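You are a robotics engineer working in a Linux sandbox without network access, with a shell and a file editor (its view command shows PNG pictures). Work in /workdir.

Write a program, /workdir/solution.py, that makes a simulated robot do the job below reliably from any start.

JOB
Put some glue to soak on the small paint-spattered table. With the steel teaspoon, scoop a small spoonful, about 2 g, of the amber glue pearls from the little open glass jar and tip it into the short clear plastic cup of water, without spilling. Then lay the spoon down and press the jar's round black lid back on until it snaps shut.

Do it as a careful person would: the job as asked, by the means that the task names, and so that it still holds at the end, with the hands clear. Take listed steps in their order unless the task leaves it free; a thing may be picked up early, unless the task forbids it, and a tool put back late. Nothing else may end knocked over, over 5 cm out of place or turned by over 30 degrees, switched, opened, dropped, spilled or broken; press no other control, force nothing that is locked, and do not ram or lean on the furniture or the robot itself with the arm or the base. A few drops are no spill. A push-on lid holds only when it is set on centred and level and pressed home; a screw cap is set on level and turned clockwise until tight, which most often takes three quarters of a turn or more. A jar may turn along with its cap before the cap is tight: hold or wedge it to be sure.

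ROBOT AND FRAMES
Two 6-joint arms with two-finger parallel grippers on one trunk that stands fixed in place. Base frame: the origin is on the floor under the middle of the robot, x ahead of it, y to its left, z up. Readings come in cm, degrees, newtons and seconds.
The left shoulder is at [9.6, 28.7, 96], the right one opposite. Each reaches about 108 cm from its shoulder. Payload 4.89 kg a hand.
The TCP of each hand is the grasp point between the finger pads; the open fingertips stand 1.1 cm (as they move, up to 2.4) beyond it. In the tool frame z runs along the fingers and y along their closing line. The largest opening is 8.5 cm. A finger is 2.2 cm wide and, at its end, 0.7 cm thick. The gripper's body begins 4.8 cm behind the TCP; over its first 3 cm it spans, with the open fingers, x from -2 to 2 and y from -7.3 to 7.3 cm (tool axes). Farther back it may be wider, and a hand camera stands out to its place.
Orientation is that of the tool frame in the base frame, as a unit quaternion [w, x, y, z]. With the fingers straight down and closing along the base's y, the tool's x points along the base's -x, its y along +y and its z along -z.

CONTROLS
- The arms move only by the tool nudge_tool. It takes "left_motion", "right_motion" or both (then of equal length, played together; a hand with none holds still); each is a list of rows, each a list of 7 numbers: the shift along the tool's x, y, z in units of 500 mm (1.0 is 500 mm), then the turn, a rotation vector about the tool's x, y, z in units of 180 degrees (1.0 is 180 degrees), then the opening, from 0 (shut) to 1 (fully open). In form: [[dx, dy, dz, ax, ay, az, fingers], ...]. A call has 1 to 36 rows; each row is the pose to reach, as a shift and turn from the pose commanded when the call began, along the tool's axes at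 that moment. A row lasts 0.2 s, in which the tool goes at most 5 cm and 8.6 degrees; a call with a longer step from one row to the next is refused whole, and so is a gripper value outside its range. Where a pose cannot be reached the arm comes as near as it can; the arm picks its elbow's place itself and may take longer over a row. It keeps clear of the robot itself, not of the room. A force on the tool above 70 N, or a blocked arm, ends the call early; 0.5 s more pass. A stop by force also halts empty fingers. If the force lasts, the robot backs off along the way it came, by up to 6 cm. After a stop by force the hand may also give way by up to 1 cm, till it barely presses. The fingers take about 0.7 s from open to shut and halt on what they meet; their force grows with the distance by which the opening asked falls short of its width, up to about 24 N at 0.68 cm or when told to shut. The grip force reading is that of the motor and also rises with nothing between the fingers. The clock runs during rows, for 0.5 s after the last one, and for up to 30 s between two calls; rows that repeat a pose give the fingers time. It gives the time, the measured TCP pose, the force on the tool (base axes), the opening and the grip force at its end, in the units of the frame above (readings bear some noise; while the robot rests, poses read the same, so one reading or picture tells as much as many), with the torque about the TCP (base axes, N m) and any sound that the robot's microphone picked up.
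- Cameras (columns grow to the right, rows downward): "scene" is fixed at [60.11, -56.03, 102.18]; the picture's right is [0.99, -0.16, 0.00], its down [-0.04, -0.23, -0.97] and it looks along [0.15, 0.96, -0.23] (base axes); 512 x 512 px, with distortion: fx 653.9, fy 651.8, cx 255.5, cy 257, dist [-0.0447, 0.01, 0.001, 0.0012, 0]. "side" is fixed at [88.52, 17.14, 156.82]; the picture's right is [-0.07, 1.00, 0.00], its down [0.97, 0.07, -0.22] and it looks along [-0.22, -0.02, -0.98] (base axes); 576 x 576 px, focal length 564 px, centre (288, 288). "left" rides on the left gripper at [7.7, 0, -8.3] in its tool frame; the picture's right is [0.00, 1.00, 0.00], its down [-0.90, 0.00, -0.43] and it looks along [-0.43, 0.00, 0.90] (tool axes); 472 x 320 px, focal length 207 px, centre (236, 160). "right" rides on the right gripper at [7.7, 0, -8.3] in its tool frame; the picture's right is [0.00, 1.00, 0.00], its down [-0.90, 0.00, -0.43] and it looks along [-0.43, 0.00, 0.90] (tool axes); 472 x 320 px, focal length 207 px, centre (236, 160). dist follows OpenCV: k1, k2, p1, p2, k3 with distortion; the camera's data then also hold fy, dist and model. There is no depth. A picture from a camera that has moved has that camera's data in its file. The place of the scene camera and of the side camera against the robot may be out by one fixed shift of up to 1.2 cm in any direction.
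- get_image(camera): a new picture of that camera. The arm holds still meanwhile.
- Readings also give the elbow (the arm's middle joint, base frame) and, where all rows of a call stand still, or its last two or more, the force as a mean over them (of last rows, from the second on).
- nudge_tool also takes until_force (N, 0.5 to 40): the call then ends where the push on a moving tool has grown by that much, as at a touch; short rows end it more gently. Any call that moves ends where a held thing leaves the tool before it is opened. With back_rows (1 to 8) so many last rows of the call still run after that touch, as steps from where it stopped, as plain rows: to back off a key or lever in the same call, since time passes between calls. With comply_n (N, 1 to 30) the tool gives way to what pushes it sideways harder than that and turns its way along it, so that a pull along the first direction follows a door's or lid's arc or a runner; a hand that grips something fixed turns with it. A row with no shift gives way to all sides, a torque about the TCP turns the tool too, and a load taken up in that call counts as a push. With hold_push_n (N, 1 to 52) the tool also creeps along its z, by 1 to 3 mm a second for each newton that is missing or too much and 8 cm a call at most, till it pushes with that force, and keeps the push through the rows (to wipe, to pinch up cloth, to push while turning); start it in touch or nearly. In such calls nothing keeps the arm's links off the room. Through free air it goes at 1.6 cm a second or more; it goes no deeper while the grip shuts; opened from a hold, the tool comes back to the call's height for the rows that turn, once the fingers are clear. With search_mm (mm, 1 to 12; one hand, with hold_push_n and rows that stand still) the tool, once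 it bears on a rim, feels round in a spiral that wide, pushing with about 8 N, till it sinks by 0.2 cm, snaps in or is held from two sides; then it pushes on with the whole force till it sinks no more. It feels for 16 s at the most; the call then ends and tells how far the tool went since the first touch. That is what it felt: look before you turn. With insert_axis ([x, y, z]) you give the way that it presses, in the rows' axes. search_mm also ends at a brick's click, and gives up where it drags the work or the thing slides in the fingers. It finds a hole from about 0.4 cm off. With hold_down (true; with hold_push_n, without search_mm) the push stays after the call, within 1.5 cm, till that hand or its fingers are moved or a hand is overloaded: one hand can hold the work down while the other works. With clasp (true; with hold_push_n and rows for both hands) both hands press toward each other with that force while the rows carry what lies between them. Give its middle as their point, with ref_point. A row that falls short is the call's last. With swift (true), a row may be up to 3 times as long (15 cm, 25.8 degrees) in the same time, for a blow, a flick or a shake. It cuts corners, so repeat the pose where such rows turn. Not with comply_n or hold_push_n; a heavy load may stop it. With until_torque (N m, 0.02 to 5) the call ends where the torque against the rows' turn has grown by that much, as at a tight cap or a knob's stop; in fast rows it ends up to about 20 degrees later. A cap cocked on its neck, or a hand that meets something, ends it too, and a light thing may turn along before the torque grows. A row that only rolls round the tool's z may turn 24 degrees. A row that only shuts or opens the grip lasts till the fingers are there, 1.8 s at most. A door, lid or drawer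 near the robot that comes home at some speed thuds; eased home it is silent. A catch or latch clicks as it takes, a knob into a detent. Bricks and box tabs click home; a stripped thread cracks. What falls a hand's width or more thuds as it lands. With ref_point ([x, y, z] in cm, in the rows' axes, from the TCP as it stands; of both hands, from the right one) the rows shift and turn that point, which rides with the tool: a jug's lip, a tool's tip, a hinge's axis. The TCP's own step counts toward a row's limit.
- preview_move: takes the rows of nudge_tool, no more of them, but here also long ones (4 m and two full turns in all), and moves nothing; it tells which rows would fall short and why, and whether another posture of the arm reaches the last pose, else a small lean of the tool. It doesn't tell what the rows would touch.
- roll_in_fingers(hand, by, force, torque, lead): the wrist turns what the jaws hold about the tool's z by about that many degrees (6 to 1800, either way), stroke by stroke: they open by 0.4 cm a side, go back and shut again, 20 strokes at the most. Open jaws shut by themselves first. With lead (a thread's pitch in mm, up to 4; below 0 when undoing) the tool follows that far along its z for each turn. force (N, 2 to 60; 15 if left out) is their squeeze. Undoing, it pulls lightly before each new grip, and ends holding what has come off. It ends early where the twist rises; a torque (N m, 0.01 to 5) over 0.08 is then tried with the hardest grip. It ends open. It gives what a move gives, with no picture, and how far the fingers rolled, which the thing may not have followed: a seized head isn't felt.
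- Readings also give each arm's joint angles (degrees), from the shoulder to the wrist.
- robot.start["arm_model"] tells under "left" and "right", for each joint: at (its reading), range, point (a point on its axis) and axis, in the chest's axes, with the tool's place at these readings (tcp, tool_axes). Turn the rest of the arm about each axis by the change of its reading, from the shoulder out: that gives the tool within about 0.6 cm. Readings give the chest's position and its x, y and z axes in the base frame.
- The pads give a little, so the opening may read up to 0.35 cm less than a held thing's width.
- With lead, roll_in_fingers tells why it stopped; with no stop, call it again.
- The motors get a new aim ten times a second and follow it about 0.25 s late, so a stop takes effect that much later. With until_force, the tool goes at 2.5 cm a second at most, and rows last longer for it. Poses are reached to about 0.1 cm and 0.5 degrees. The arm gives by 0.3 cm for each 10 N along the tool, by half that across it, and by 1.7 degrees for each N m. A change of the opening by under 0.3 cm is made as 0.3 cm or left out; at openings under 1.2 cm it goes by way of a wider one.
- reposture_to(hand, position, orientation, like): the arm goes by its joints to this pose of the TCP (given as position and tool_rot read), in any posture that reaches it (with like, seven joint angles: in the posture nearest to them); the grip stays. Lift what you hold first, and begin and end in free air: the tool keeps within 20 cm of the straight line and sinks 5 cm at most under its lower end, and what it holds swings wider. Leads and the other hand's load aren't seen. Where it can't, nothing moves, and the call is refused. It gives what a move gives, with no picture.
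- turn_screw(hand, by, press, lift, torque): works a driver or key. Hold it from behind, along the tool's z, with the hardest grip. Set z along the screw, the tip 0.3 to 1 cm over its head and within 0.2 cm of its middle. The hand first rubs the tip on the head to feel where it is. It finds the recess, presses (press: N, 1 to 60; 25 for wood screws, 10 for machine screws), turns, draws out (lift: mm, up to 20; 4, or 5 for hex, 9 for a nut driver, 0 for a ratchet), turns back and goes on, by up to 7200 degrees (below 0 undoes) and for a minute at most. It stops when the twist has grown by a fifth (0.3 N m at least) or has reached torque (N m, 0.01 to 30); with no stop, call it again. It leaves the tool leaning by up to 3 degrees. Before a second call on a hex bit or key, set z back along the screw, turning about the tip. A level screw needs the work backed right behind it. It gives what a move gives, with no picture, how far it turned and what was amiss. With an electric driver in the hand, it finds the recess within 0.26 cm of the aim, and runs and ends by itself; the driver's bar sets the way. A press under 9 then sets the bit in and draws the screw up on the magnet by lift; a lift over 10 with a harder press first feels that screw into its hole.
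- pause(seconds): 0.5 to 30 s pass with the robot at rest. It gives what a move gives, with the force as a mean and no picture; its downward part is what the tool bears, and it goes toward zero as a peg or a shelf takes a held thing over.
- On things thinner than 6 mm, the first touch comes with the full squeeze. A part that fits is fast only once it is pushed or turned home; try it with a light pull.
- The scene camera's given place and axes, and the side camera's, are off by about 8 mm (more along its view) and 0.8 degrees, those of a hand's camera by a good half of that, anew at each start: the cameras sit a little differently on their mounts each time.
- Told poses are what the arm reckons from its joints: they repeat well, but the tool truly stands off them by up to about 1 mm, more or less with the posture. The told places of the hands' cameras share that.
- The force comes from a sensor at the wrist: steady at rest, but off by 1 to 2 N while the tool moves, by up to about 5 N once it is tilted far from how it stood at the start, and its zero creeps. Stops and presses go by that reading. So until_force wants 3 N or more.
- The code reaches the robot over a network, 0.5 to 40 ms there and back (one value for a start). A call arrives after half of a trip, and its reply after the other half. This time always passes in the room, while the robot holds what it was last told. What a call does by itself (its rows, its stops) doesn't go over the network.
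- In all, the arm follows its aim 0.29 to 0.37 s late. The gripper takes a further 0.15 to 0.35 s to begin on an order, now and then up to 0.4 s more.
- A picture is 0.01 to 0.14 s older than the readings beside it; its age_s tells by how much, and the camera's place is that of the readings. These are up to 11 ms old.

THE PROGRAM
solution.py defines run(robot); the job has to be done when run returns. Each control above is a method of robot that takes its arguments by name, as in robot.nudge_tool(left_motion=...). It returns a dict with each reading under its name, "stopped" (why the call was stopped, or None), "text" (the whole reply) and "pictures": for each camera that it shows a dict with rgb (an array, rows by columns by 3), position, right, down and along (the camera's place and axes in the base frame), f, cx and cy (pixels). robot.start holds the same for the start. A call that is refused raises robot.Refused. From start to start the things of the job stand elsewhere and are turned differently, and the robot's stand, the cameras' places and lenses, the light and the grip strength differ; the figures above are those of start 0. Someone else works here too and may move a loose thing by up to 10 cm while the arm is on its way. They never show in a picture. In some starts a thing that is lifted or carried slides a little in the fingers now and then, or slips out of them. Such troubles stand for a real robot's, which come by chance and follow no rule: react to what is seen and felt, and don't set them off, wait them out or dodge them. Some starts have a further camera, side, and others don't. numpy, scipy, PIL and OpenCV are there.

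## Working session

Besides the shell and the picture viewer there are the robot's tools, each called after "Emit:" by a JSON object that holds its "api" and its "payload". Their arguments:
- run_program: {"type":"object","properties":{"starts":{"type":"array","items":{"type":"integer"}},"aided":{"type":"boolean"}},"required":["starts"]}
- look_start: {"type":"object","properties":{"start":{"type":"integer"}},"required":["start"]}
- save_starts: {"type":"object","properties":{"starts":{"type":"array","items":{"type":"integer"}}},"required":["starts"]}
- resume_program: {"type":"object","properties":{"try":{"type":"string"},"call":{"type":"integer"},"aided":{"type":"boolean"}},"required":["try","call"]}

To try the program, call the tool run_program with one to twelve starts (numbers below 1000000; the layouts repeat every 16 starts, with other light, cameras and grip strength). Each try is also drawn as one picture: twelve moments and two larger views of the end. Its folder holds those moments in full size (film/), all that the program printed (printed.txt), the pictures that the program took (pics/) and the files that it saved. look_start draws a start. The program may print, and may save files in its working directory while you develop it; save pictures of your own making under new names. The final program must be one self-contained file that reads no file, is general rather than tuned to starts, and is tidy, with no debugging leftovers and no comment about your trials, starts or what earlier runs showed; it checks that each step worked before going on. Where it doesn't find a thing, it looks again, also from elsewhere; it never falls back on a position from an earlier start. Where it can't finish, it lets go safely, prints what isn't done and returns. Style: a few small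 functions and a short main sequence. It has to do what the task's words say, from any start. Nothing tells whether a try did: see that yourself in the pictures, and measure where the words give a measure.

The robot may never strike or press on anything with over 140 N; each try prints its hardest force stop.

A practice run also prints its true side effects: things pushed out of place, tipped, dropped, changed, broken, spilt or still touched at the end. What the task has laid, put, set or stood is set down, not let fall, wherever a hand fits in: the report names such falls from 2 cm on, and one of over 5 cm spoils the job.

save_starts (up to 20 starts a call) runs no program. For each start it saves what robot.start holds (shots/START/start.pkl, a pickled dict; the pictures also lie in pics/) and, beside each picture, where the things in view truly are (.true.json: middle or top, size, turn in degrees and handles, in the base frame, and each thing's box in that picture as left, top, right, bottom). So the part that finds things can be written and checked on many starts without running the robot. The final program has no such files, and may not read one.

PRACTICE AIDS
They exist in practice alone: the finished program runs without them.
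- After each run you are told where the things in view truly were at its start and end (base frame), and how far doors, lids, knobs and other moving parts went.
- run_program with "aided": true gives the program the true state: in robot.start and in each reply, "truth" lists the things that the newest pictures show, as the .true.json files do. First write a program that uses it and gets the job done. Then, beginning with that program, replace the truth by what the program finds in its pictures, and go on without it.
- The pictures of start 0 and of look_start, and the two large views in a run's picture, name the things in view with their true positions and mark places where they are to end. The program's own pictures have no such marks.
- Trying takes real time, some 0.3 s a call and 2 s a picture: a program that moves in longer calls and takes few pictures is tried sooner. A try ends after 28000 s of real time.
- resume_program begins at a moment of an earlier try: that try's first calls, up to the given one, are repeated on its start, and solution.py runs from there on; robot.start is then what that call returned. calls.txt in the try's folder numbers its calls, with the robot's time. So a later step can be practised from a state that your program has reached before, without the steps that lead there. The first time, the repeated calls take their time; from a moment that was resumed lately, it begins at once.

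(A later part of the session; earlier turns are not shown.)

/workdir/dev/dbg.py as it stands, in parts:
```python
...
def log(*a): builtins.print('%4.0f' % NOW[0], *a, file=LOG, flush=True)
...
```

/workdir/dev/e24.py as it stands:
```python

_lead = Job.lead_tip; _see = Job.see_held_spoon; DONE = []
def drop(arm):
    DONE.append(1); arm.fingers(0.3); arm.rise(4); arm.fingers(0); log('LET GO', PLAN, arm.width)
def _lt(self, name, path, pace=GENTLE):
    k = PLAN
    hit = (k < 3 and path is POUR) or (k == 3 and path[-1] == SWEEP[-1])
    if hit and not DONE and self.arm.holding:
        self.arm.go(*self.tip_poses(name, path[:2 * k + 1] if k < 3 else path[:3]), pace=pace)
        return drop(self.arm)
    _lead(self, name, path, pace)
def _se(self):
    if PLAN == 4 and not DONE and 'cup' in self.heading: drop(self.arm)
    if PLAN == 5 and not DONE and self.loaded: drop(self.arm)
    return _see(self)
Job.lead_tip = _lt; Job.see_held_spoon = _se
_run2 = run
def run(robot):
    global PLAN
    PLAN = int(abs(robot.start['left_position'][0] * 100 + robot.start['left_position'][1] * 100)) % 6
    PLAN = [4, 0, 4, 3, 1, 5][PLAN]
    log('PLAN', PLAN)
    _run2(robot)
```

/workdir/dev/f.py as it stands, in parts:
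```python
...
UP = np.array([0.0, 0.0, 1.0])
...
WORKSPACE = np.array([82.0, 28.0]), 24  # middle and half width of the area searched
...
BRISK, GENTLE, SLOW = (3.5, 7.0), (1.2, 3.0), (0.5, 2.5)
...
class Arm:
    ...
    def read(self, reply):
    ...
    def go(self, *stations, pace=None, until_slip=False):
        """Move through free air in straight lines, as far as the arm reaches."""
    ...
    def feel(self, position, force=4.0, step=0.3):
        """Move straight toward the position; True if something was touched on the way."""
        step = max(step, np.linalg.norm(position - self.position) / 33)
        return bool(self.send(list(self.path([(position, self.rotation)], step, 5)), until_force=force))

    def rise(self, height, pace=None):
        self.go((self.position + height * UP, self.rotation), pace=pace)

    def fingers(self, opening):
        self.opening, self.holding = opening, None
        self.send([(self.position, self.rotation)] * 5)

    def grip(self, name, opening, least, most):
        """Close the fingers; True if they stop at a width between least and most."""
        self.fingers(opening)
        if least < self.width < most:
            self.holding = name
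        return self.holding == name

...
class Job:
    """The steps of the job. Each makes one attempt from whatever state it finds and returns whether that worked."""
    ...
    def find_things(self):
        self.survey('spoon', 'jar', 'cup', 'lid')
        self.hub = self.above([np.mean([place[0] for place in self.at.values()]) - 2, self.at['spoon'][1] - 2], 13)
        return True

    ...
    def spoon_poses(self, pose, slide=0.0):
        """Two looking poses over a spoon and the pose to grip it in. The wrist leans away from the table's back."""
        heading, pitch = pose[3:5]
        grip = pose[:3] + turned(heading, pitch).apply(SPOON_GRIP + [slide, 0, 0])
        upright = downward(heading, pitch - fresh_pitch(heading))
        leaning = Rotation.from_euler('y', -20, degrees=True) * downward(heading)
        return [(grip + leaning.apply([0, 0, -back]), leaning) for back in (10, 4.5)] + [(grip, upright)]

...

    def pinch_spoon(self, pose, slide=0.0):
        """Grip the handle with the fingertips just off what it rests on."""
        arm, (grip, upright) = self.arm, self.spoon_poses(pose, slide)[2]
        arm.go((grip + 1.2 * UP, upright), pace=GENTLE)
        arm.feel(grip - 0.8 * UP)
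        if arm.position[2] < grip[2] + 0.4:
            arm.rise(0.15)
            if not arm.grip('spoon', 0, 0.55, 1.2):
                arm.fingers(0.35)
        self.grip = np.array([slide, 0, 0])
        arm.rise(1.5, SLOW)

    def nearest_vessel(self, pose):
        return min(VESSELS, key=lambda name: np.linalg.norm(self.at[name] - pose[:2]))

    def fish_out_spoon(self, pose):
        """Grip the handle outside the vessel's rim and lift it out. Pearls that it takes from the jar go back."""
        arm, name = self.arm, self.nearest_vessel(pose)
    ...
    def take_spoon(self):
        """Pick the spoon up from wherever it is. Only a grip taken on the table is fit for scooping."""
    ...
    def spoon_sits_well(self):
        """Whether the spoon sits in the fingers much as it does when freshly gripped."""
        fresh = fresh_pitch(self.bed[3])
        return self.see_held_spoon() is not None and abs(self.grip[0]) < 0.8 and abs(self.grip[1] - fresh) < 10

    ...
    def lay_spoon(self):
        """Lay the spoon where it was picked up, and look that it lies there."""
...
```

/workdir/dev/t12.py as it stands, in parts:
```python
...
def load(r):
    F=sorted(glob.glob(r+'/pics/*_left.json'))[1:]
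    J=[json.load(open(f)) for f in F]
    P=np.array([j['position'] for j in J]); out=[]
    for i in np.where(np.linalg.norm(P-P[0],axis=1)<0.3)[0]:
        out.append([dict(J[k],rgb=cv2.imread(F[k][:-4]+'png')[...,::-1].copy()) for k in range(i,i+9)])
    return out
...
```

View /workdir/runs/054_start107/film.png

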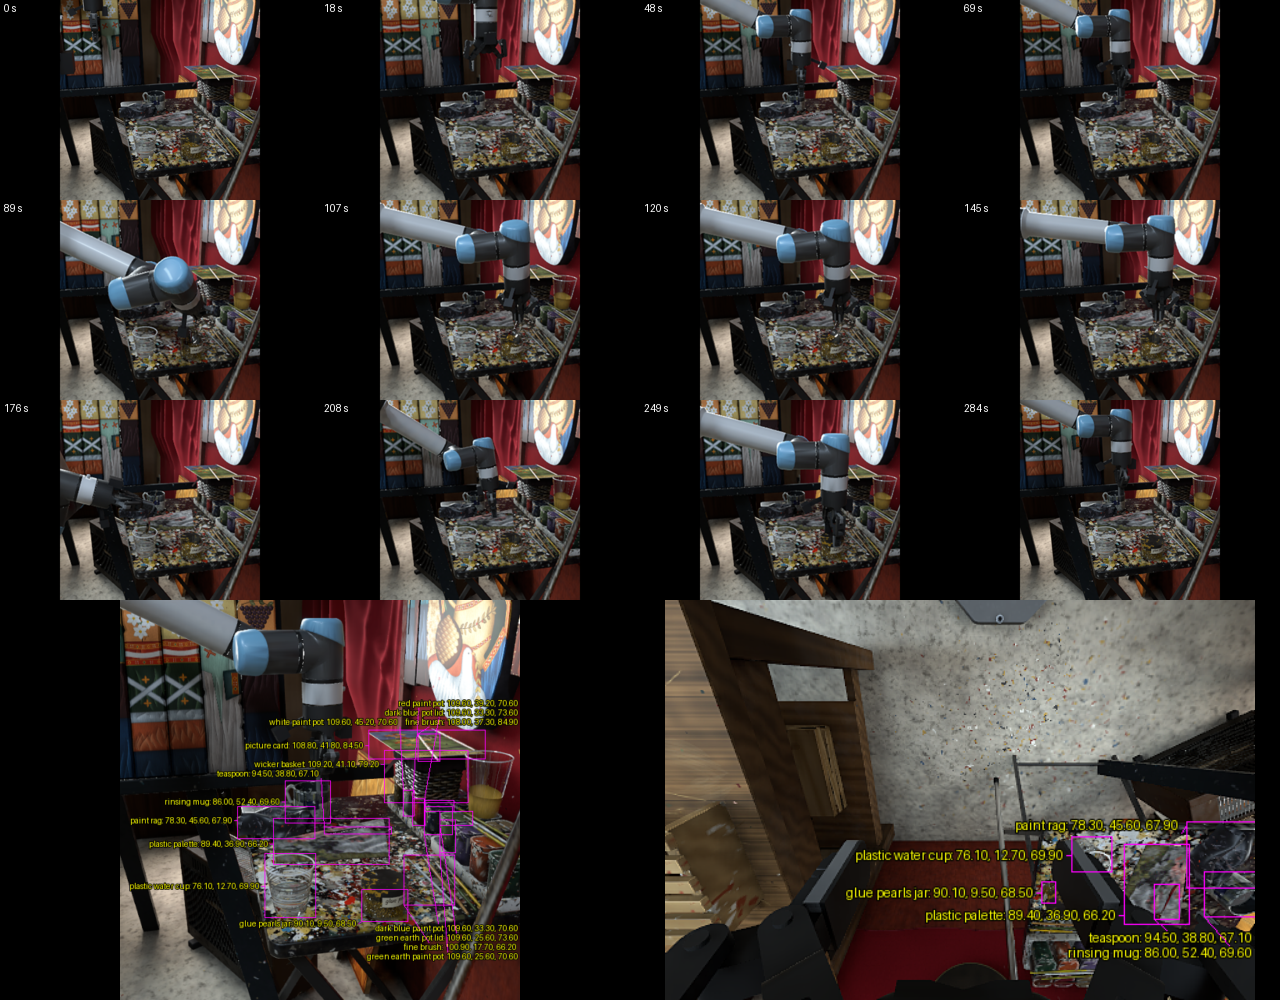

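```bash
cd /workdir && ls runs/054_start107/film runs/054_start107/pics | head -60; tail -12 runs/054_start107/calls.txt | cut -c1-200; cat dev/trace.py | head -40
```

```text
runs/054_start107/film:
00_0s.png
01_18s.png
02_48s.png
03_69s.png
04_89s.png
05_107s.png
06_120s.png
07_145s.png
08_176s.png
09_208s.png
10_249s.png
11_284s.png

runs/054_start107/pics:
000_left.json
000_left.png
000_right.json
000_right.png
000_scene.json
000_scene.png
000_side.json
000_side.png
003_left.json
003_left.png
006_left.json
006_left.png
008_left.json
008_left.png
011_left.json
011_left.png
013_left.json
013_left.png
016_left.json
016_left.png
018_left.json
018_left.png
020_left.json
020_left.png
023_left.json
023_left.png
032_left.json
032_left.png
034_left.json
034_left.png
047_left.json
047_left.png
050_left.json
050_left.png
052_left.json
052_left.png
064_left.json
064_left.png
066_left.json
066_left.png
068_left.json
068_left.png
077_left.json
077_left.png
079_left.json
157 243.5 s nudge_tool
158 243.5 s get_image
159 249.0 s nudge_tool
160 266.3 s nudge_tool
161 269.2 s nudge_tool
162 270.9 s nudge_tool
163 273.4 s nudge_tool
164 274.5 s nudge_tool
165 276.4 s nudge_tool
166 279.0 s nudge_tool
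167 281.1 s nudge_tool
168 283.8 s nudge_tool
import sys,glob,json,numpy as np
r=sys.argv[1]
F=sorted(glob.glob(r+'/pics/*_left.json'))[1:]
T=[l.split()[1] for l in open(r+'/calls.txt') if 'get_image' in l]
out=[]; last=None
for f,t in zip(F,T):
    j=json.load(open(f)); a,rt,d=[np.array(j[k]) for k in ('along','right','down')]
    z=.9*a-.43*d; x=-.43*a-.9*d; p=np.array(j['position'])-7.7*x+8.3*z
    if last is None or np.linalg.norm(p-last)>2: out.append('%s@%s(%.0f,%.0f,%.0f h%.0f)'%(f.split('/')[-1][:3],t.split('.')[0],p[0],p[1],p[2]-66,np.degrees(np.arctan2(x[1],x[0]))%360))
    last=p
print(' '.join(out))
```

```bash
cd /workdir && python - <<'E'
from PIL import Image
a=Image.open('runs/054_start107/film/00_0s.png'); b=Image.open('runs/054_start107/film/11_284s.png')
print(a.size,b.size)
w,h=a.size
box=(int(w*.3),int(h*.45),int(w*.9),int(h*.9))
A=a.crop(box).resize((720,540),Image.LANCZOS);B=b.crop(box).resize((720,540),Image.LANCZOS)
o=Image.new('RGB',(1440,540));o.paste(A,(0,0));o.paste(B,(720,0))
o=o.point(lambda v:int(255*(v/255)**0.7))
o.save('dev/chk107.png')
E
for n in 99 101 103 104 106 109 110; do echo "== $n"; python dev/trace.py runs/054_start$n | fold -w 220; done
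```

```text
(640, 400) (640, 400)
== 99
003@4(72,27,26 h180) 006@7(80,34,23 h250) 008@8(88,38,24 h270) 010@12(82,40,24 h180) 013@13(84,28,23 h180) 015@17(86,28,24 h95) 018@19(78,20,22 h110) 020@22(70,22,22 h181) 023@24(76,26,20 h180) 030@45(82,36,12 h200) 032@
46(84,36,7 h200) 044@62(71,18,18 h180) 046@64(72,14,15 h180) 048@65(72,28,15 h180) 053@69(74,22,14 h180) 067@90(75,22,11 h181) 120@159(74,22,14 h181) 127@163(71,18,18 h180) 129@164(72,14,15 h180) 131@166(72,28,15 h180) 1
35@169(74,22,14 h181) 147@190(75,22,11 h181) 166@210(74,11,14 h180) 186@236(82,37,12 h200) 202@257(85,19,11 h180) 210@269(83,19,2 h180) 214@273(70,13,12 h141) 216@275(73,16,12 h140) 218@276(76,20,12 h140) 220@278(68,21,1
1 h140)
== 101
003@4(72,27,26 h180) 006@7(80,34,23 h250) 008@9(88,38,24 h270) 010@12(82,40,24 h180) 013@14(84,28,23 h180) 015@17(86,28,24 h95) 018@19(78,20,22 h110) 020@22(70,22,22 h180) 023@24(76,26,20 h180) 030@44(87,32,12 h158) 032@
45(89,32,7 h158) 044@62(76,18,18 h180) 046@64(82,15,15 h180) 048@65(82,29,15 h180) 053@68(84,22,14 h180) 067@90(85,22,11 h180) 121@160(84,22,14 h180) 128@164(76,18,18 h180) 130@166(81,15,15 h180) 132@168(82,29,15 h180) 1
36@171(84,22,14 h180) 148@192(85,22,11 h180) 199@262(84,22,14 h180) 205@267(76,18,18 h180) 207@268(81,15,15 h180) 209@270(82,29,15 h180) 214@273(84,22,14 h180) 225@294(85,22,11 h180) 253@327(79,11,14 h180) 272@354(87,33,
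12 h158) 287@374(90,19,11 h180) 295@387(88,19,2 h180) 299@391(85,18,12 h190) 301@392(84,23,12 h190) 303@393(84,28,12 h190) 305@395(78,21,11 h190)
== 103
003@4(72,27,26 h180) 006@8(80,34,23 h250) 008@9(88,38,24 h270) 011@13(82,40,24 h180) 013@14(84,28,23 h180) 016@18(86,28,24 h95) 018@20(78,20,22 h110) 020@23(70,22,22 h180) 023@25(76,26,20 h180) 032@51(78,32,12 h9) 034@52
(80,32,7 h12) 047@72(74,18,18 h180) 050@74(82,15,15 h180) 052@76(82,29,15 h180) 057@79(84,23,14 h180) 070@102(85,22,12 h180) 142@193(77,11,14 h180) 164@224(78,31,12 h10) 181@249(90,19,11 h180) 188@261(88,19,2 h180) 193@2
65(85,17,12 h180) 195@267(85,22,12 h180) 197@268(85,27,12 h180) 199@270(78,22,11 h180)
== 104
003@4(72,27,26 h180) 006@8(80,34,23 h250) 008@9(88,38,24 h270) 011@13(82,40,24 h180) 013@15(84,28,23 h180) 016@18(86,28,24 h95) 018@20(78,20,22 h110) 020@23(70,22,22 h180) 023@25(76,26,20 h180) 031@49(79,33,12 h53) 033@5
0(81,33,7 h53) 045@69(73,20,18 h180) 047@72(74,15,15 h180) 050@75(74,29,15 h180) 054@79(76,23,14 h180) 064@91(80,33,13 h52) 082@116(72,27,26 h180) 085@120(80,34,23 h250) 087@122(88,38,24 h270) 089@125(82,40,24 h180) 092@
127(84,28,23 h180) 094@131(86,28,24 h95) 096@133(78,20,22 h110) 099@136(70,22,22 h180) 101@138(76,26,20 h180) 108@151(79,33,12 h52) 111@153(81,33,7 h52) 118@163(79,33,12 h52) 120@164(81,33,7 h53) 131@184(73,20,18 h180) 1
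33@185(74,15,15 h180) 135@187(74,29,15 h180) 139@191(76,23,14 h180) 151@213(77,23,11 h180) 182@257(76,23,15 h180) 188@261(74,20,18 h180) 190@263(74,15,15 h180) 192@265(74,29,15 h180) 196@268(76,23,15 h181) 205@280(80,33,
13 h53) 222@306(72,27,26 h180) 224@309(80,34,23 h250) 226@310(88,38,24 h270) 228@314(82,40,24 h180) 230@316(84,28,23 h180) 233@319(86,28,24 h95) 235@321(78,20,22 h110) 237@324(70,22,22 h180) 239@326(76,26,20 h180) 246@33
9(79,32,12 h54) 248@341(80,32,7 h53) 254@351(79,32,12 h53) 256@352(81,32,7 h52) 266@372(73,20,18 h180) 268@373(74,15,15 h180) 271@375(74,29,15 h180) 275@378(76,23,14 h180) 286@401(77,23,11 h181) 304@421(77,13,14 h180) 32
3@451(80,32,13 h52) 338@475(85,19,11 h180) 345@487(83,19,2 h180) 350@492(71,14,12 h135) 352@494(75,17,12 h135) 354@495(78,21,12 h135) 356@497(70,22,11 h135)
== 106
003@4(72,27,26 h180) 006@7(80,34,23 h250) 008@9(88,38,24 h270) 011@12(82,40,24 h180) 013@14(84,28,23 h180) 016@18(86,28,24 h95) 018@19(78,20,22 h110) 020@23(70,22,22 h180) 023@25(76,26,20 h180) 031@48(77,35,12 h99) 033@4
9(79,35,7 h99) 048@71(72,27,26 h180) 051@73(80,34,23 h250) 053@75(88,38,24 h270) 056@79(82,40,24 h180) 058@80(84,28,23 h180) 061@84(86,28,24 h95) 063@86(78,20,22 h110) 065@89(70,22,22 h180) 068@91(76,26,20 h180) 076@104(
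75,30,12 h84) 078@106(77,30,7 h89) 086@116(75,30,12 h87) 088@118(77,30,7 h88) 099@137(76,18,18 h180) 102@138(74,15,15 h180) 104@140(74,29,15 h180) 108@143(76,22,14 h180) 120@165(77,22,11 h180) 161@223(76,23,14 h179) 167@
228(76,18,18 h180) 169@229(74,15,15 h180) 172@231(74,29,15 h180) 176@235(76,22,14 h179) 187@256(77,23,11 h180) 235@318(78,11,15 h180) 254@347(78,35,13 h98) 269@369(85,19,11 h180) 277@382(83,19,2 h180) 281@386(74,14,12 h1
55) 283@388(76,19,12 h155) 285@389(78,23,12 h155) 287@391(70,22,11 h155)
== 109
003@4(72,27,26 h180) 006@7(80,34,23 h250) 008@9(88,38,24 h270) 010@12(82,40,24 h180) 013@14(84,28,23 h180) 015@17(86,28,24 h95) 018@19(78,20,22 h110) 020@22(70,22,22 h180) 022@24(76,26,20 h180) 031@49(84,41,12 h350) 033@
50(85,41,7 h350) 046@71(81,18,18 h180) 049@72(77,17,15 h180) 051@74(77,31,15 h180) 055@77(79,24,14 h180) 069@99(80,24,11 h180) 101@142(79,24,14 h180) 108@146(81,18,18 h180) 110@148(77,17,15 h180) 112@149(77,31,15 h180) 1
16@152(79,24,15 h180) 128@174(80,24,12 h180) 149@203(79,24,15 h180) 159@217(83,40,12 h349) 177@243(72,27,26 h180) 179@246(80,34,23 h250) 181@247(88,38,24 h270) 183@251(82,40,24 h180) 186@252(84,28,23 h180) 188@256(86,28,
24 h95) 190@257(78,20,22 h110) 192@260(70,22,22 h181) 194@262(76,26,20 h180) 202@278(83,41,12 h349) 204@279(85,41,7 h348) 211@289(83,41,12 h348) 213@290(85,41,7 h349) 227@312(72,27,26 h180) 229@316(80,34,23 h250) 231@317
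(88,38,24 h270) 234@320(82,40,24 h180) 236@322(84,28,23 h180) 238@326(86,28,24 h95) 240@327(78,20,22 h110) 242@330(70,22,22 h180) 244@332(76,26,20 h180) 252@348(81,42,12 h349) 254@349(83,42,7 h347) 260@358(81,42,12 h345)
 263@359(83,42,7 h347) 273@377(72,27,26 h180) 276@380(80,34,23 h250) 278@382(88,38,24 h270) 280@385(82,40,24 h180) 282@387(84,28,23 h180) 284@390(86,28,24 h95) 286@392(78,20,22 h110) 288@395(70,22,22 h180) 290@397(76,26,
20 h180) 298@411(81,42,12 h349) 300@412(83,42,7 h347) 306@421(81,42,12 h345) 308@422(83,42,7 h347) 319@440(72,27,26 h180) 321@443(80,34,23 h250) 323@445(88,38,24 h270) 326@448(82,40,24 h180) 328@450(84,28,23 h180) 330@45
3(86,28,24 h95) 332@455(78,20,22 h110) 334@458(70,22,22 h180) 336@460(76,26,20 h180) 344@474(81,42,12 h349) 346@476(83,42,7 h347) 352@484(81,42,12 h345) 354@486(83,42,7 h347) 365@504(72,27,26 h180) 367@507(80,34,23 h250)
 369@508(88,38,24 h270) 371@512(82,40,24 h180) 373@513(84,28,23 h180) 375@517(86,28,24 h95) 377@519(78,20,22 h110) 379@522(70,22,22 h180) 381@523(76,26,20 h180) 389@538(81,42,12 h348) 391@539(83,42,7 h347) 397@548(81,42,
12 h345) 399@550(83,42,7 h347) 413@572(72,27,26 h180) 415@576(80,34,23 h250) 417@577(88,38,24 h270) 419@580(82,40,24 h180) 421@583(84,28,23 h180) 423@586(86,28,24 h95) 426@588(78,20,22 h110) 428@591(70,22,22 h180) 430@59
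3(76,26,20 h180) 436@609(79,42,12 h315) 438@610(80,42,7 h316) 444@618(79,42,12 h315) 447@619(81,42,7 h315) 459@641(72,27,26 h180) 461@644(80,34,23 h250) 463@645(88,38,24 h270) 465@649(82,40,24 h180) 467@650(84,28,23 h180
) 470@654(86,28,24 h95) 472@655(78,20,22 h110) 474@658(70,22,22 h180) 476@660(76,26,20 h180) 482@673(78,43,12 h316) 484@675(80,42,7 h318) 490@683(78,43,12 h317) 492@684(80,42,7 h318) 502@703(81,18,18 h180) 504@705(77,17,
15 h180) 506@707(77,31,15 h180) 518@729(83,41,12 h349) 524@740(72,27,26 h181) 526@743(80,34,23 h250) 528@744(88,38,24 h270) 530@748(82,40,24 h180) 532@751(84,28,23 h180) 534@755(86,28,24 h95) 536@757(78,20,22 h110) 538@7
60(70,22,22 h180) 540@762(76,26,20 h180) 550@779(84,42,12 h4) 552@780(85,42,7 h2) 558@789(84,42,12 h2) 560@791(85,42,7 h2) 571@811(81,18,18 h180) 573@813(77,17,15 h180) 575@814(77,31,15 h180) 579@818(79,24,14 h180) 589@8
39(80,24,11 h181) 597@848(83,11,15 h181) 617@879(83,40,12 h349) 632@903(90,19,11 h180) 640@915(88,19,2 h180) 644@919(80,19,12 h180) 646@921(80,24,12 h180) 648@922(80,29,12 h180) 650@924(73,24,11 h180)
== 110
003@4(72,27,26 h180) 006@7(80,34,23 h250) 008@8(88,38,24 h270) 011@12(82,40,24 h180) 013@14(84,28,23 h180) 016@17(86,28,24 h95) 018@19(78,20,22 h110) 020@22(70,22,22 h180) 023@24(76,26,20 h180) 037@50(79,38,12 h17) 039@5
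1(81,38,7 h17) 052@71(84,21,18 h180) 054@72(76,21,15 h180) 057@75(76,35,15 h180) 061@78(79,29,14 h180) 075@99(80,29,11 h182) 086@116(79,29,14 h181) 093@121(84,21,18 h180) 095@122(76,21,15 h180) 098@124(76,35,15 h180) 102
@127(79,29,14 h182) 114@148(79,29,11 h182) 125@165(79,29,14 h182) 131@170(83,21,18 h180) 133@171(76,21,15 h180) 136@173(76,35,15 h180) 140@176(79,29,14 h182) 152@196(79,29,11 h182) 186@249(79,38,12 h18) 193@260(72,27,26 
h180) 195@263(80,34,23 h250) 197@265(88,38,24 h270) 200@269(82,40,24 h180) 202@271(84,28,23 h180) 204@275(86,28,24 h95) 206@277(78,20,22 h110) 208@280(70,22,22 h180) 210@282(76,26,20 h180) 218@297(79,38,12 h356) 220@299(
81,38,7 h355) 227@308(79,38,12 h354) 229@309(81,38,7 h354) 240@328(84,21,18 h180) 242@330(76,21,15 h180) 244@332(76,35,15 h180) 248@335(79,29,14 h180) 259@356(79,29,11 h180) 287@388(87,14,14 h180) 307@420(80,38,12 h18) 3
23@443(90,24,11 h180) 331@455(88,24,2 h180) 335@460(79,23,12 h180) 337@461(79,28,12 h180) 339@462(79,33,12 h180) 341@464(73,28,11 h180)
```

View /workdir/dev/chk107.png

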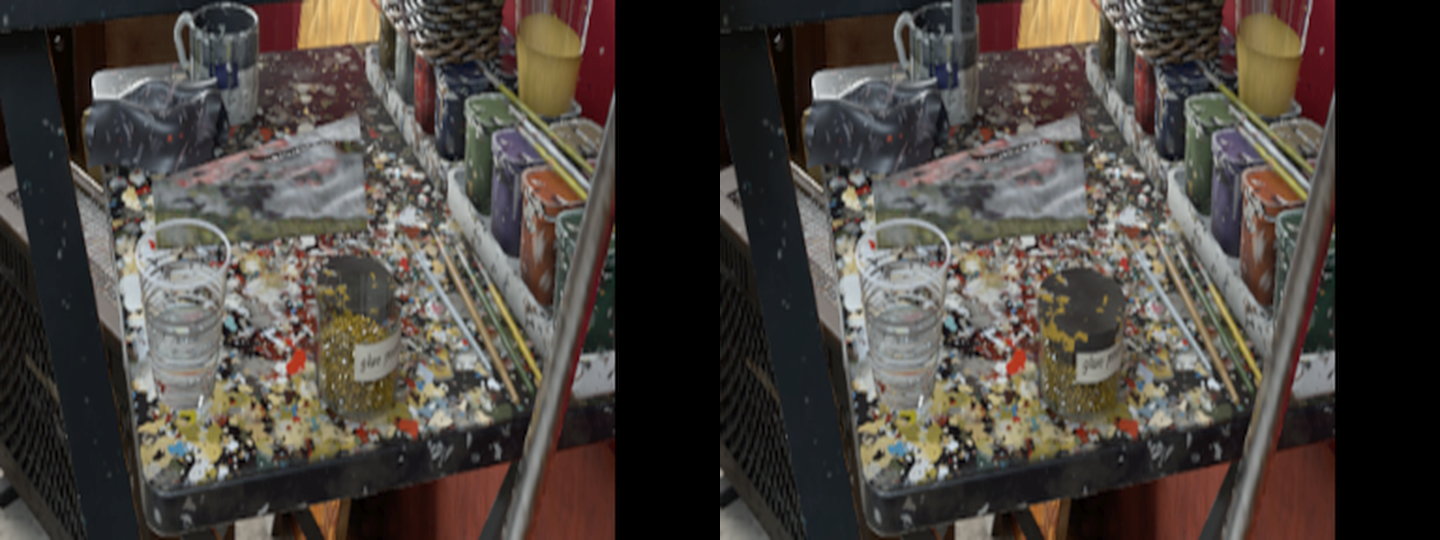

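```bash
cd /workdir && cat dev/dbg.py; echo ------; cat runs/055_start109/printed.txt | tail -30; echo ------; tail -5 runs/055_start109/calls.txt; head -3 runs/055_start109/calls.txt; echo; sed -n 195,262p runs/054_start109/calls.txt | tr '\n' ';'; echo; ls shots | head -40; ls dev
```

```text
# ---- logging wrapper (development only)
import builtins, pickle, functools
LOG = open('log.txt', 'w'); NOW = [0]; SC = []; SHOTS = []; TRUE = [None]
def log(*a): builtins.print('%4.0f' % NOW[0], *a, file=LOG, flush=True)
def fm(v):
    if isinstance(v, (np.ndarray, float, np.floating)): return str(np.round(v, 2))
    return str(v)
_climb = climb
def climb(*a):
    r = _climb(*a); SC.append(round(float(r[1]), 2)); return r
def _wrap(name):
    f = globals()[name]
    def g(*a, **k):
        SC.clear(); r = f(*a, **k); log(' ', name, *[x for x in a if isinstance(x, str)], fm(r), SC or ''); return r
    globals()[name] = g
for _n in ('find_spoon', 'find_leaning_spoon', 'refind_spoon', 'find_grip', 'grams_in_bowl', 'has_shifted', 'find_round'): _wrap(_n)
def _meth(cls, name):
    f = getattr(cls, name, None)
    if f is None: return
    def g(self, *a, **k):
        r = f(self, *a, **k); arm = getattr(self, 'arm', self)
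        log(name, *[x for x in a if isinstance(x, str)], '->', fm(r), 'w%.2f' % arm.width, np.round(arm.position, 1), TRUE[0] or ''); return r
    setattr(cls, name, g)
for _n in ('take_spoon', 'fish_out_spoon', 'turn_over', 'level_spoon', 'scoop', 'pour', 'lay_spoon', 'take_lid', 'put_lid_back', 'set_lid', 'press_lid'): _meth(Job, _n)
for _n in ('grip', 'feel'): _meth(Arm, _n)
_read = Arm.read
def _r(self, reply):
    was = self.holding; _read(self, reply); NOW[0] = reply['time']
    if was and not self.holding: log('SLIPPED', was, self.width, np.round(self.position, 1))
    if self.fell_short: log('SHORT', np.round(self.position, 1))
    if self.side == 'left' and 'truth' in reply:
        t = reply['truth']['things'] if isinstance(reply['truth'], dict) else reply['truth']
        for s in t:
            if s['name'] == 'teaspoon': TRUE[0] = 'TRUE %s yaw %s tilt %s mid %s' % (s['centre'], s['yaw'], s.get('tilt'), np.round(self.rotation.inv().apply(s['centre'] - self.position), 2))
Arm.read = _r
_run = run
def run(robot):
    globals()['print'] = lambda *a: (log(*a), builtins.print(*a))
    _run(robot)
------
------
231 361.3 s get_image
232 363.2 s nudge_tool
233 364.7 s pause
234 364.7 s get_image
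235 364.8 s get_image
1 2.1 s nudge_tool
2 4.5 s nudge_tool
3 4.5 s get_image

195 312.9 s nudge_tool;196 312.9 s get_image;197 316.0 s nudge_tool;198 316.0 s get_image;199 317.5 s nudge_tool;200 317.5 s get_image;201 320.9 s nudge_tool;202 320.9 s get_image;203 322.6 s nudge_tool;204 322.6 s get_image;205 326.0 s nudge_tool;206 326.0 s get_image;207 327.7 s nudge_tool;208 327.7 s get_image;209 330.7 s nudge_tool;210 330.8 s get_image;211 332.8 s nudge_tool;212 332.8 s get_image;213 340.4 s nudge_tool;214 340.4 s preview_move;215 340.4 s preview_move;216 345.8 s nudge_tool;217 346.7 s nudge_tool;218 348.1 s nudge_tool;219 348.1 s get_image;220 349.5 s nudge_tool;221 349.5 s get_image;222 351.8 s nudge_tool;223 353.5 s nudge_tool;224 355.1 s nudge_tool;225 357.0 s nudge_tool;226 358.2 s nudge_tool;227 358.2 s get_image;228 359.5 s nudge_tool;229 359.6 s get_image;230 361.3 s nudge_tool;231 362.4 s nudge_tool;232 364.1 s nudge_tool;233 366.7 s nudge_tool;234 372.1 s nudge_tool;235 373.2 s nudge_tool;236 374.6 s nudge_tool;237 375.8 s nudge_tool;238 377.7 s nudge_tool;239 377.7 s get_image;240 380.5 s nudge_tool;241 380.5 s get_image;242 382.0 s nudge_tool;243 382.0 s get_image;244 385.4 s nudge_tool;245 385.5 s get_image;246 387.1 s nudge_tool;247 387.1 s get_image;248 390.6 s nudge_tool;249 390.6 s get_image;250 392.2 s nudge_tool;251 392.2 s get_image;252 395.3 s nudge_tool;253 395.3 s get_image;254 397.1 s nudge_tool;255 397.2 s get_image;256 403.8 s nudge_tool;257 403.8 s preview_move;258 403.8 s preview_move;259 409.3 s nudge_tool;260 410.1 s nudge_tool;261 411.5 s nudge_tool;262 411.5 s get_image;
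0
1
10
11
12
13
14
15
2
3
4
5
6
7
8
9
D.pkl
L.pkl
b1.py
b2.py
b3.py
b4.py
base.py
bed.py
bed2.py
bed3.py
cal0.py
calall.py
chk107.png
count.py
count2.py
dbg.py
e1.py
e10.py
e11.py
e12.py
e13.py
e14.py
e15.py
e16.py
e17.py
e18.py
e19.py
e2.py
e20.py
e21.py
e22.py
e23.py
e24.py
e25.py
e3.py
e4.py
e5.py
e6.py
e7.py
e8.py
e9.py
exp1.py
exp2.py
exp3.py
exp4.py
exp5.py
exp6.py
exp7.py
f.py
fill2.py
fills.py
final.py
final_044.py
final_054.py
grid.py
held.py
incup.py
lay.py
log.py
meas.py
meas2.py
ov.py
per.py
pics.py
runs
shots.py
show.py
sol.py
sol_030.py
sol_034.py
sol_042.py
sol_v1.py
sol_v2.py
stray.py
strip.py
t1.py
t10.py
t11.py
t12.py
t13.py
t14.py
t15.py
t16.py
t17.py
t18.py
t2.py
t3.py
t4.py
t5.py
t6.py
t7.py
t8.py
t9.py
trace.py
x0.npy
```

```bash
cd /workdir && python - <<'E'
import json,glob,numpy as np
for s in range(16):
    T={}
    for f in glob.glob(f'shots/{s}/pics/*.true.json'):
        j=json.load(open(f))
        items=j if isinstance(j,list) else j.get('things',j)
        if s==0 and not T: print(str(items)[:900])
        for t in (items if isinstance(items,list) else items.values()):
            T[t['name']]=t
    print(s,{k:(v.get('middle') or v.get('top'),v.get('turn'),v.get('size')) for k,v in T.items() if k in('teaspoon','rinsing mug','paint rag')})
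E
```

```text
[{'name': 'teaspoon', 'centre': [87.2, 32.5, 67.1], 'size': [14.0, 2.9, 1.4], 'yaw': 25.0, 'tilt': 1, 'foot_top_z': [66.3, 67.9], 'handles': [[85.4, 31.7, 67.0]], 'box': [368, 375, 410, 463]}, {'name': 'glue pearls jar', 'centre': [77.7, 21.0, 68.5], 'size': [6.8, 6.8, 5.0], 'yaw': -48.0, 'tilt': 0, 'foot_top_z': [66.0, 71.0], 'box': [295, 325, 341, 372]}, {'name': 'plastic water cup', 'centre': [78.0, 11.0, 69.9], 'size': [7.4, 7.4, 7.8], 'yaw': -90.0, 'tilt': 0, 'foot_top_z': [66.0, 73.8], 'box': [225, 316, 277, 368]}, {'name': 'square-headed lily slat', 'centre': [60.6, 65.9, 98.2], 'size': [8.0, 47.9, 1.9], 'yaw': 0.0, 'tilt': 78, 'foot_top_z': [74.5, 121.8]}, {'name': 'coppered lily slat', 'centre': [52.5, 65.9, 97.9], 'size': [7.9, 47.3, 1.9], 'yaw': 0.0, 'tilt': 78, 'foot_top_z': [74.5, 121.3]}, {'name': 'pale lily slat', 'centre': [69.1, 65.9, 98.1], 'size': [8.6, 47.8, 1.9], 'ya
0 {'teaspoon': (None, None, [14.0, 2.9, 1.4]), 'paint rag': (None, None, None), 'rinsing mug': (None, None, [11.5, 8.0, 7.2])}
1 {'teaspoon': (None, None, [14.0, 2.9, 1.4]), 'paint rag': (None, None, None), 'rinsing mug': (None, None, [11.5, 8.0, 7.2])}
2 {'teaspoon': (None, None, [14.0, 2.9, 1.4]), 'paint rag': (None, None, None), 'rinsing mug': (None, None, [11.5, 8.0, 7.2])}
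3 {'teaspoon': (None, None, [14.0, 2.9, 1.4]), 'paint rag': (None, None, None), 'rinsing mug': (None, None, [11.5, 8.0, 7.2])}
4 {'teaspoon': (None, None, [14.0, 2.9, 1.4]), 'paint rag': (None, None, None), 'rinsing mug': (None, None, [11.5, 8.0, 7.2])}
5 {'teaspoon': (None, None, [14.0, 2.9, 1.4]), 'paint rag': (None, None, None), 'rinsing mug': (None, None, [11.5, 8.0, 7.2])}
6 {'teaspoon': (None, None, [14.0, 2.9, 1.4]), 'paint rag': (None, None, None), 'rinsing mug': (None, None, [11.5, 8.0, 7.2])}
7 {'teaspoon': (None, None, [14.0, 2.9, 1.4]), 'paint rag': (None, None, None), 'rinsing mug': (None, None, [11.5, 8.0, 7.2])}
8 {'teaspoon': (None, None, [14.0, 2.9, 1.4]), 'paint rag': (None, None, None), 'rinsing mug': (None, None, [11.5, 8.0, 7.2])}
9 {'teaspoon': (None, None, [14.0, 2.9, 1.4]), 'paint rag': (None, None, None), 'rinsing mug': (None, None, [11.5, 8.0, 7.2])}
10 {'teaspoon': (None, None, [14.0, 2.9, 1.4]), 'paint rag': (None, None, None), 'rinsing mug': (None, None, [11.5, 8.0, 7.2])}
11 {'teaspoon': (None, None, [14.0, 2.9, 1.4]), 'paint rag': (None, None, None), 'rinsing mug': (None, None, [11.5, 8.0, 7.2])}
12 {'teaspoon': (None, None, [14.0, 2.9, 1.4]), 'paint rag': (None, None, None), 'rinsing mug': (None, None, [11.5, 8.0, 7.2])}
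13 {'teaspoon': (None, None, [14.0, 2.9, 1.4]), 'paint rag': (None, None, None)}
14 {'teaspoon': (None, None, [14.0, 2.9, 1.4]), 'paint rag': (None, None, None)}
15 {'teaspoon': (None, None, [14.0, 2.9, 1.4]), 'paint rag': (None, None, None), 'rinsing mug': (None, None, [11.5, 8.0, 7.2])}
```

```bash
cd /workdir && python - <<'E'
import json,glob,numpy as np
for s in range(16):
    T={}
    for f in glob.glob(f'shots/{s}/pics/*.true.json'):
        j=json.load(open(f))
        items=j if isinstance(j,list) else j.get('things',j)
        for t in items: T[t['name']]=t
    sp=T['teaspoon']; c=np.array(sp['centre'][:2]); h=np.array(sp['handles'][0][:2]); d=(c-h)/np.linalg.norm(c-h)
    g=c-2.2*d; n=np.array([-d[1],d[0]])
    m=T.get('rinsing mug'); r=T.get('paint rag')
    mm=np.array(m['centre'][:2]) if m else np.array([86,52.4])
    print(s,'grip',g.round(1),'head %.0f'%(np.degrees(np.arctan2(d[1],d[0]))%360),'mug',m and (m['centre'],m['yaw']),'along/across %.1f %.1f'%((mm-g)@d,(mm-g)@n),'rag',r['centre'], r.get('foot_top_z'))
E
ls runs/055_start109 runs/055_start109/pics | tail -12; diff runs/055_start109/solution.py dev/f.py | head -60
```

```text
0 grip [85.2 31.6] head 24 mug ([86.0, 52.4, 69.6], 135.0) along/across 9.2 18.7 rag [78.3, 45.6, 67.9] None
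1 grip [84.9 31.1] head 183 mug ([81.0, 52.4, 69.6], 135.0) along/across 2.8 -21.5 rag [73.3, 45.6, 67.9] None
2 grip [78.4 34.5] head 159 mug ([76.0, 52.4, 69.6], 135.0) along/across 8.7 -15.8 rag [68.3, 45.6, 67.9] None
3 grip [85.  36.2] head 198 mug ([76.0, 52.4, 69.6], 135.0) along/across 3.4 -18.2 rag [68.3, 45.6, 67.9] None
4 grip [76.7 35.3] head 18 mug ([81.0, 52.4, 69.6], 135.0) along/across 9.5 14.9 rag [73.3, 45.6, 67.9] None
5 grip [90.1 31.8] head 159 mug ([81.0, 52.4, 69.6], 135.0) along/across 15.9 -15.9 rag [73.3, 45.6, 67.9] None
6 grip [73.4 31.8] head 3 mug ([76.0, 52.4, 69.6], 135.0) along/across 3.7 20.5 rag [68.3, 45.6, 67.9] None
7 grip [81.7 31.7] head 12 mug ([81.0, 52.4, 69.6], 135.0) along/across 3.5 20.4 rag [73.3, 45.6, 67.9] None
8 grip [82.6 32.8] head 51 mug ([76.0, 52.4, 69.6], 135.0) along/across 11.2 17.4 rag [68.3, 45.6, 67.9] None
9 grip [89.6 34.5] head 227 mug ([81.0, 52.4, 69.6], 135.0) along/across -7.3 -18.5 rag [73.3, 45.6, 67.9] None
10 grip [80.8 34.9] head 99 mug ([76.0, 52.4, 69.6], 135.0) along/across 18.0 2.1 rag [68.3, 45.6, 67.9] None
11 grip [92.2 39.2] head 348 mug ([86.0, 52.4, 69.6], 135.0) along/across -8.8 11.7 rag [78.3, 45.6, 67.9] None
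12 grip [87.2 34.8] head 55 mug ([81.0, 52.4, 69.6], 135.0) along/across 11.0 15.0 rag [73.3, 45.6, 67.9] None
13 grip [86.6 40.7] head 351 mug None along/across -2.4 11.4 rag [73.3, 45.6, 67.9] None
14 grip [82.8 38.5] head 12 mug None along/across 5.9 12.9 rag [73.4, 50.6, 67.9] None
15 grip [88.6 43.8] head 291 mug ([81.0, 57.4, 69.6], 135.0) along/across -15.5 -2.1 rag [73.4, 50.6, 67.9] None
log.txt
pics
printed.txt
solution.py

runs/055_start109/pics:
266_left.json
266_left.png
269_scene.json
269_scene.png
270_left.json
270_left.png
864,916d863
< 
< # ---- logging wrapper (development only)
< import builtins, pickle, functools
< LOG = open('log.txt', 'w'); NOW = [0]; SC = []; SHOTS = []; TRUE = [None]
< def log(*a): builtins.print('%4.0f' % NOW[0], *a, file=LOG, flush=True)
< def fm(v):
<     if isinstance(v, (np.ndarray, float, np.floating)): return str(np.round(v, 2))
<     return str(v)
< _climb = climb
< def climb(*a):
<     r = _climb(*a); SC.append(round(float(r[1]), 2)); return r
< def _wrap(name):
<     f = globals()[name]
<     def g(*a, **k):
<         SC.clear(); r = f(*a, **k); log(' ', name, *[x for x in a if isinstance(x, str)], fm(r), SC or ''); return r
<     globals()[name] = g
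< for _n in ('find_spoon', 'find_leaning_spoon', 'refind_spoon', 'find_grip', 'grams_in_bowl', 'has_shifted', 'find_round'): _wrap(_n)
< def _meth(cls, name):
<     f = getattr(cls, name, None)
<     if f is None: return
<     def g(self, *a, **k):
<         r = f(self, *a, **k); arm = getattr(self, 'arm', self)
<         log(name, *[x for x in a if isinstance(x, str)], '->', fm(r), 'w%.2f' % arm.width, np.round(arm.position, 1), TRUE[0] or ''); return r
<     setattr(cls, name, g)
< for _n in ('take_spoon', 'fish_out_spoon', 'turn_over', 'level_spoon', 'scoop', 'pour', 'lay_spoon', 'take_lid', 'put_lid_back', 'set_lid', 'press_lid'): _meth(Job, _n)
< for _n in ('grip', 'feel'): _meth(Arm, _n)
< _read = Arm.read
< def _r(self, reply):
<     was = self.holding; _read(self, reply); NOW[0] = reply['time']
<     if was and not self.holding: log('SLIPPED', was, self.width, np.round(self.position, 1))
<     if self.fell_short: log('SHORT', np.round(self.position, 1))
<     if self.side == 'left' and 'truth' in reply:
<         t = reply['truth']['things'] if isinstance(reply['truth'], dict) else reply['truth']
<         for s in t:
<             if s['name'] == 'teaspoon': TRUE[0] = 'TRUE %s yaw %s tilt %s mid %s' % (s['centre'], s['yaw'], s.get('tilt'), np.round(self.rotation.inv().apply(s['centre'] - self.position), 2))
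< Arm.read = _r
< _run = run
< def run(robot):
<     globals()['print'] = lambda *a: (log(*a), builtins.print(*a))
<     _run(robot)
< 
< def run(robot):
<     arm = Arm(robot, 'left'); arm.opening = 0.35
<     def show(r, tag):
<         log(tag, r['left_position'], 'F', r['left_contact_force'], 'T', r['left_wrist_torque'], 'w', r['left_width'], r['stopped'])
<     show(robot.start, 'start'); log(np.round(arm.rotation.as_matrix(), 2))
<     t = robot.get_image(camera='left')['truth']; t = t['things'] if isinstance(t, dict) else t
<     for s in t:
<         if any(k in s['name'] for k in ('spoon', 'mug', 'rag', 'palette')): log({k: v for k, v in s.items() if k != 'box'})
<     r = robot.nudge_tool(**arm.rows(list(arm.path([(arm.position - 2 * UP, arm.rotation)], .3, 5))), until_force=4); arm.read(r); show(r, 'feel')
<     show(robot.pause(seconds=1), 'pause')
<     cv2.imwrite('a.png', robot.get_image(camera='scene')['pictures']['scene']['rgb'][..., ::-1])
<     cv2.imwrite('b.png', arm.picture()['rgb'][..., ::-1])
```

```bash
cd /workdir && cat runs/055_start109/log.txt; cat dev/e25.py | head -40; grep -n "^def run" -A25 dev/e24.py | head -50
```

```text
 361 start [84.24, 42.33, 70.09] F [-0.2, -0.7, 0.6] T [0.05, -0.1, -0.01] w 3.01 None
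 361 [[ 0.96 -0.25  0.15]
 [-0.25 -0.97 -0.04]
 [ 0.16  0.   -0.99]]
 361 {'name': 'teaspoon', 'centre': [86.2, 41.6, 67.0], 'size': [14.0, 2.9, 1.4], 'yaw': -13.0, 'tilt': 13, 'foot_top_z': [65.7, 68.2], 'handles': [[84.4, 42.0, 66.9]]}
 361 {'name': 'plastic palette', 'centre': [84.4, 36.9, 66.2], 'size': [19.3, 26.9, 0.5], 'yaw': -90.0, 'tilt': 0, 'foot_top_z': [66.0, 66.5]}
 361 {'name': 'rinsing mug', 'centre': [81.0, 52.5, 69.6], 'size': [11.5, 8.0, 7.2], 'yaw': 135.0, 'tilt': 0, 'foot_top_z': [66.0, 73.2]}
 361 {'name': 'paint rag', 'centre': [73.0, 45.1, 67.8], 'corners': [[80.8, 47.3, 68.9], [67.1, 52.3, 66.7], [64.4, 40.5, 65.6], [76.5, 39.6, 66.5]], 'top_z': 70.6, 'own_corners': [[64.4, 40.5, 65.6], [78.5, 41.0, 66.4], [81.0, 46.1, 66.5], [68.0, 49.4, 66.1]], 'lies_open': 0.42}
 363 feel [84.26, 42.4, 68.89] F [-0.6, 0.6, 0.3] T [-0.11, -0.06, 0.01] w 3.01 stopped in row 7 (left hand): the force on the tool changed by as much as was asked; the commanded pose now lies on the row's line, as far along as the tool got
 363 pause [84.26, 42.39, 68.93] F [-0.4, 0.7, 0.0] T [-0.15, -0.05, -0.01] w 3.01 None

def run(robot):
    arm = Arm(robot, 'left'); arm.opening = 0.35
    def show(r, tag):
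        log(tag, r['left_position'], 'F', r['left_contact_force'], 'T', r['left_wrist_torque'], 'w', r['left_width'], r['stopped'])
    show(robot.start, 'start'); log(np.round(arm.rotation.as_matrix(), 2))
    t = robot.get_image(camera='left')['truth']; t = t['things'] if isinstance(t, dict) else t
    for s in t:
        if any(k in s['name'] for k in ('spoon', 'mug', 'rag', 'palette')): log({k: v for k, v in s.items() if k != 'box'})
    r = robot.nudge_tool(**arm.rows(list(arm.path([(arm.position - 2 * UP, arm.rotation)], .3, 5))), until_force=4); arm.read(r); show(r, 'feel')
    show(robot.pause(seconds=1), 'pause')
    cv2.imwrite('a.png', robot.get_image(camera='scene')['pictures']['scene']['rgb'][..., ::-1])
    cv2.imwrite('b.png', arm.picture()['rgb'][..., ::-1])
18:def run(robot):
19-    global PLAN
20-    PLAN = int(abs(robot.start['left_position'][0] * 100 + robot.start['left_position'][1] * 100)) % 6
21-    PLAN = [4, 0, 4, 3, 1, 5][PLAN]
22-    log('PLAN', PLAN)
23-    _run2(robot)
```

```bash
cd /workdir && python - <<'E'
s=open('dev/f.py').read()
old=s[s.index('    def pinch_spoon('):s.index('    def nearest_vessel(')]
new='''    def pinch_spoon(self, pose, slide=0.0):
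        """Grip the handle with the fingertips just off what it rests on; off-centre if the hand meets something."""
        arm, (grip, upright) = self.arm, self.spoon_poses(pose, slide)[2]
        across = upright.apply([0, 1, 0])
        inward = across * np.sign(across[:2] @ (WORKSPACE[0] - grip[:2]))
        for spot in (grip, grip + 0.8 * inward):
            arm.go((spot + 1.2 * UP, upright), pace=GENTLE)
            arm.feel(spot - 0.8 * UP)
            if arm.position[2] < grip[2] + 0.4:
                arm.rise(0.15)
                if not arm.grip('spoon', 0, 0.55, 1.2):
                    arm.fingers(0.35)
                break
        self.grip = np.array([slide, 0, 0])
        arm.rise(1.5, SLOW)

'''
open('dev/g.py','w').write(s.replace(old,new))
E
cat > dev/e26.py <<'E'

def run(robot):
    job = Job(robot); arm = job.arm
    job.find_things()
    job.bed = np.array([88.7, 40.4, 66.3, 350, 0, 0.])
    for k in range(3):
        ok = job.take_spoon(); log('taken', ok)
        if ok: break
    log('sits', job.spoon_sits_well(), job.grip)
    job.lay_spoon()
E
cat dev/g.py dev/dbg.py dev/e26.py > solution.py; diff dev/f.py dev/g.py
```

```text
596c596
<         """Grip the handle with the fingertips just off what it rests on."""
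---
>         """Grip the handle with the fingertips just off what it rests on; off-centre if the hand meets something."""
598,603c598,607
<         arm.go((grip + 1.2 * UP, upright), pace=GENTLE)
<         arm.feel(grip - 0.8 * UP)
<         if arm.position[2] < grip[2] + 0.4:
<             arm.rise(0.15)
<             if not arm.grip('spoon', 0, 0.55, 1.2):
<                 arm.fingers(0.35)
---
>         across = upright.apply([0, 1, 0])
>         inward = across * np.sign(across[:2] @ (WORKSPACE[0] - grip[:2]))
>         for spot in (grip, grip + 0.8 * inward):
>             arm.go((spot + 1.2 * UP, upright), pace=GENTLE)
>             arm.feel(spot - 0.8 * UP)
>             if arm.position[2] < grip[2] + 0.4:
>                 arm.rise(0.15)
>                 if not arm.grip('spoon', 0, 0.55, 1.2):
>                     arm.fingers(0.35)
>                 break
```

Emit:
{"api": "resume_program", "payload": {"try": "054_start109", "call": 236, "aided": true}}

```text
start 109: the program crashed; ended at 494 s after 73 calls; force stops 1, the hardest at 70 N; side effects: none; picture: runs/056_start109/film.png
truly, at the start (base frame, cm): teaspoon middle [88.8, 40.4, 67.1], turned -9.0 degrees; glue pearls jar middle [72.8, 23.4, 68.5], turned 175.0 degrees; plastic water cup middle [77.6, 10.5, 69.9], turned -102.0 degrees; square-headed lily slat middle [55.6, 65.9, 98.2], turned 0.0 degrees; coppered lily slat middle [47.4, 65.9, 97.9], turned 0.0 degrees; pale lily slat middle [64.1, 65.9, 98.1], turned 0.0 degrees; water lily slat middle [39.5, 65.9, 97.9], turned 0.0 degrees; grape slat middle [72.9, 65.9, 98.0], turned 0.0 degrees; laurel slat middle [31.8, 65.8, 97.6], turned 0.0 degrees; paint rag middle [73.3, 45.6, 67.9], its own corners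 [[65.0, 44.1, 65.7], [78.7, 41.1, 66.4], [81.0, 46.0, 66.4], [68.0, 49.4, 66.1]], 36% lying open; silvered olive slat middle [24.0, 65.8, 97.5], turned 0.0 degrees; rinsing mug middle [81.0, 52.4, 69.6], turned 135.0 degrees; plastic palette middle [84.3, 37.0, 66.2], turned -90.0 degrees; bead string middle [19.7, 61.9, 65.7]
truly, at the end (base frame, cm): teaspoon middle [85.8, 40.8, 67.0], turned -33.0 degrees; glue pearls jar middle [72.8, 23.4, 68.5], turned 175.0 degrees; plastic water cup middle [77.6, 10.5, 69.9], turned -102.0 degrees; rinsing mug middle [80.8, 52.9, 69.6], turned 135.0 degrees; paint rag middle [73.1, 44.9, 67.7], its own corners [[64.3, 39.4, 65.4], [78.7, 39.6, 66.4], [81.2, 46.3, 66.6], [67.9, 49.3, 66.1]], 47% lying open; plastic palette middle [84.1, 35.7, 66.2], turned -92.0 degrees; white paint pot middle [104.6, 45.2, 70.6], turned -91.0 degrees; red paint pot middle [104.6, 39.2, 70.6], turned -89.0 degrees; red pot lid middle [104.6, 39.2, 73.6], turned -89.0 degrees; raw sienna paint pot middle [104.6, 51.1, 70.6], turned -88.0 degrees; raw sienna pot lid middle [104.6, 51.1, 73.6], turned -88.0 degrees; wicker basket middle [104.2, 41.2, 79.2], turned -88.0 degrees; dark blue paint pot middle [104.6, 33.3, 70.6], turned -92.0 degrees; dark blue pot lid middle [104.6, 33.3, 73.6], turned -92.0 degrees; glue pearls lid middle [88.0, 19.0, 66.6], turned -90.0 degrees; picture card middle [103.8, 41.8, 84.5], turned -90.0 degrees
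Traceback (most recent call last):
  File "solution.py", line 914, in run
    ok = job.take_spoon(); log('taken', ok)
  File "solution.py", line 889, in g
    r = f(self, *a, **k); arm = getattr(self, 'arm', self)
  File "solution.py", line 654, in take_spoon
    self.lift_spoon(pose, offset)
    ~~~~~~~~~~~~~~~^^^^^^^^^^^^^^
  File "solution.py", line 634, in lift_spoon
    self.level_spoon(pose + offset)
    ~~~~~~~~~~~~~~~~^^^^^^^^^^^^^^^
  File "solution.py", line 889, in g
    r = f(self, *a, **k); arm = getattr(self, 'arm', self)
  File "solution.py", line 568, in level_spoon
    arm.go((touch + 2 * UP, rotation), pace=GENTLE)
    ~~~~~~^^^^^^^^^^^^^^^^^^^^^^^^^^^^^^^^^^^^^^^^^
  File "solution.py", line 391, in go
    raise Unfinished('the arm was stopped: ' + stopped)
<run_path>.Unfinished: the arm was stopped: stopped in row 5 (left hand): the force on the tool passed its limit at 70 N (the readings are from after the stop); the commanded pose is now the measured one
```

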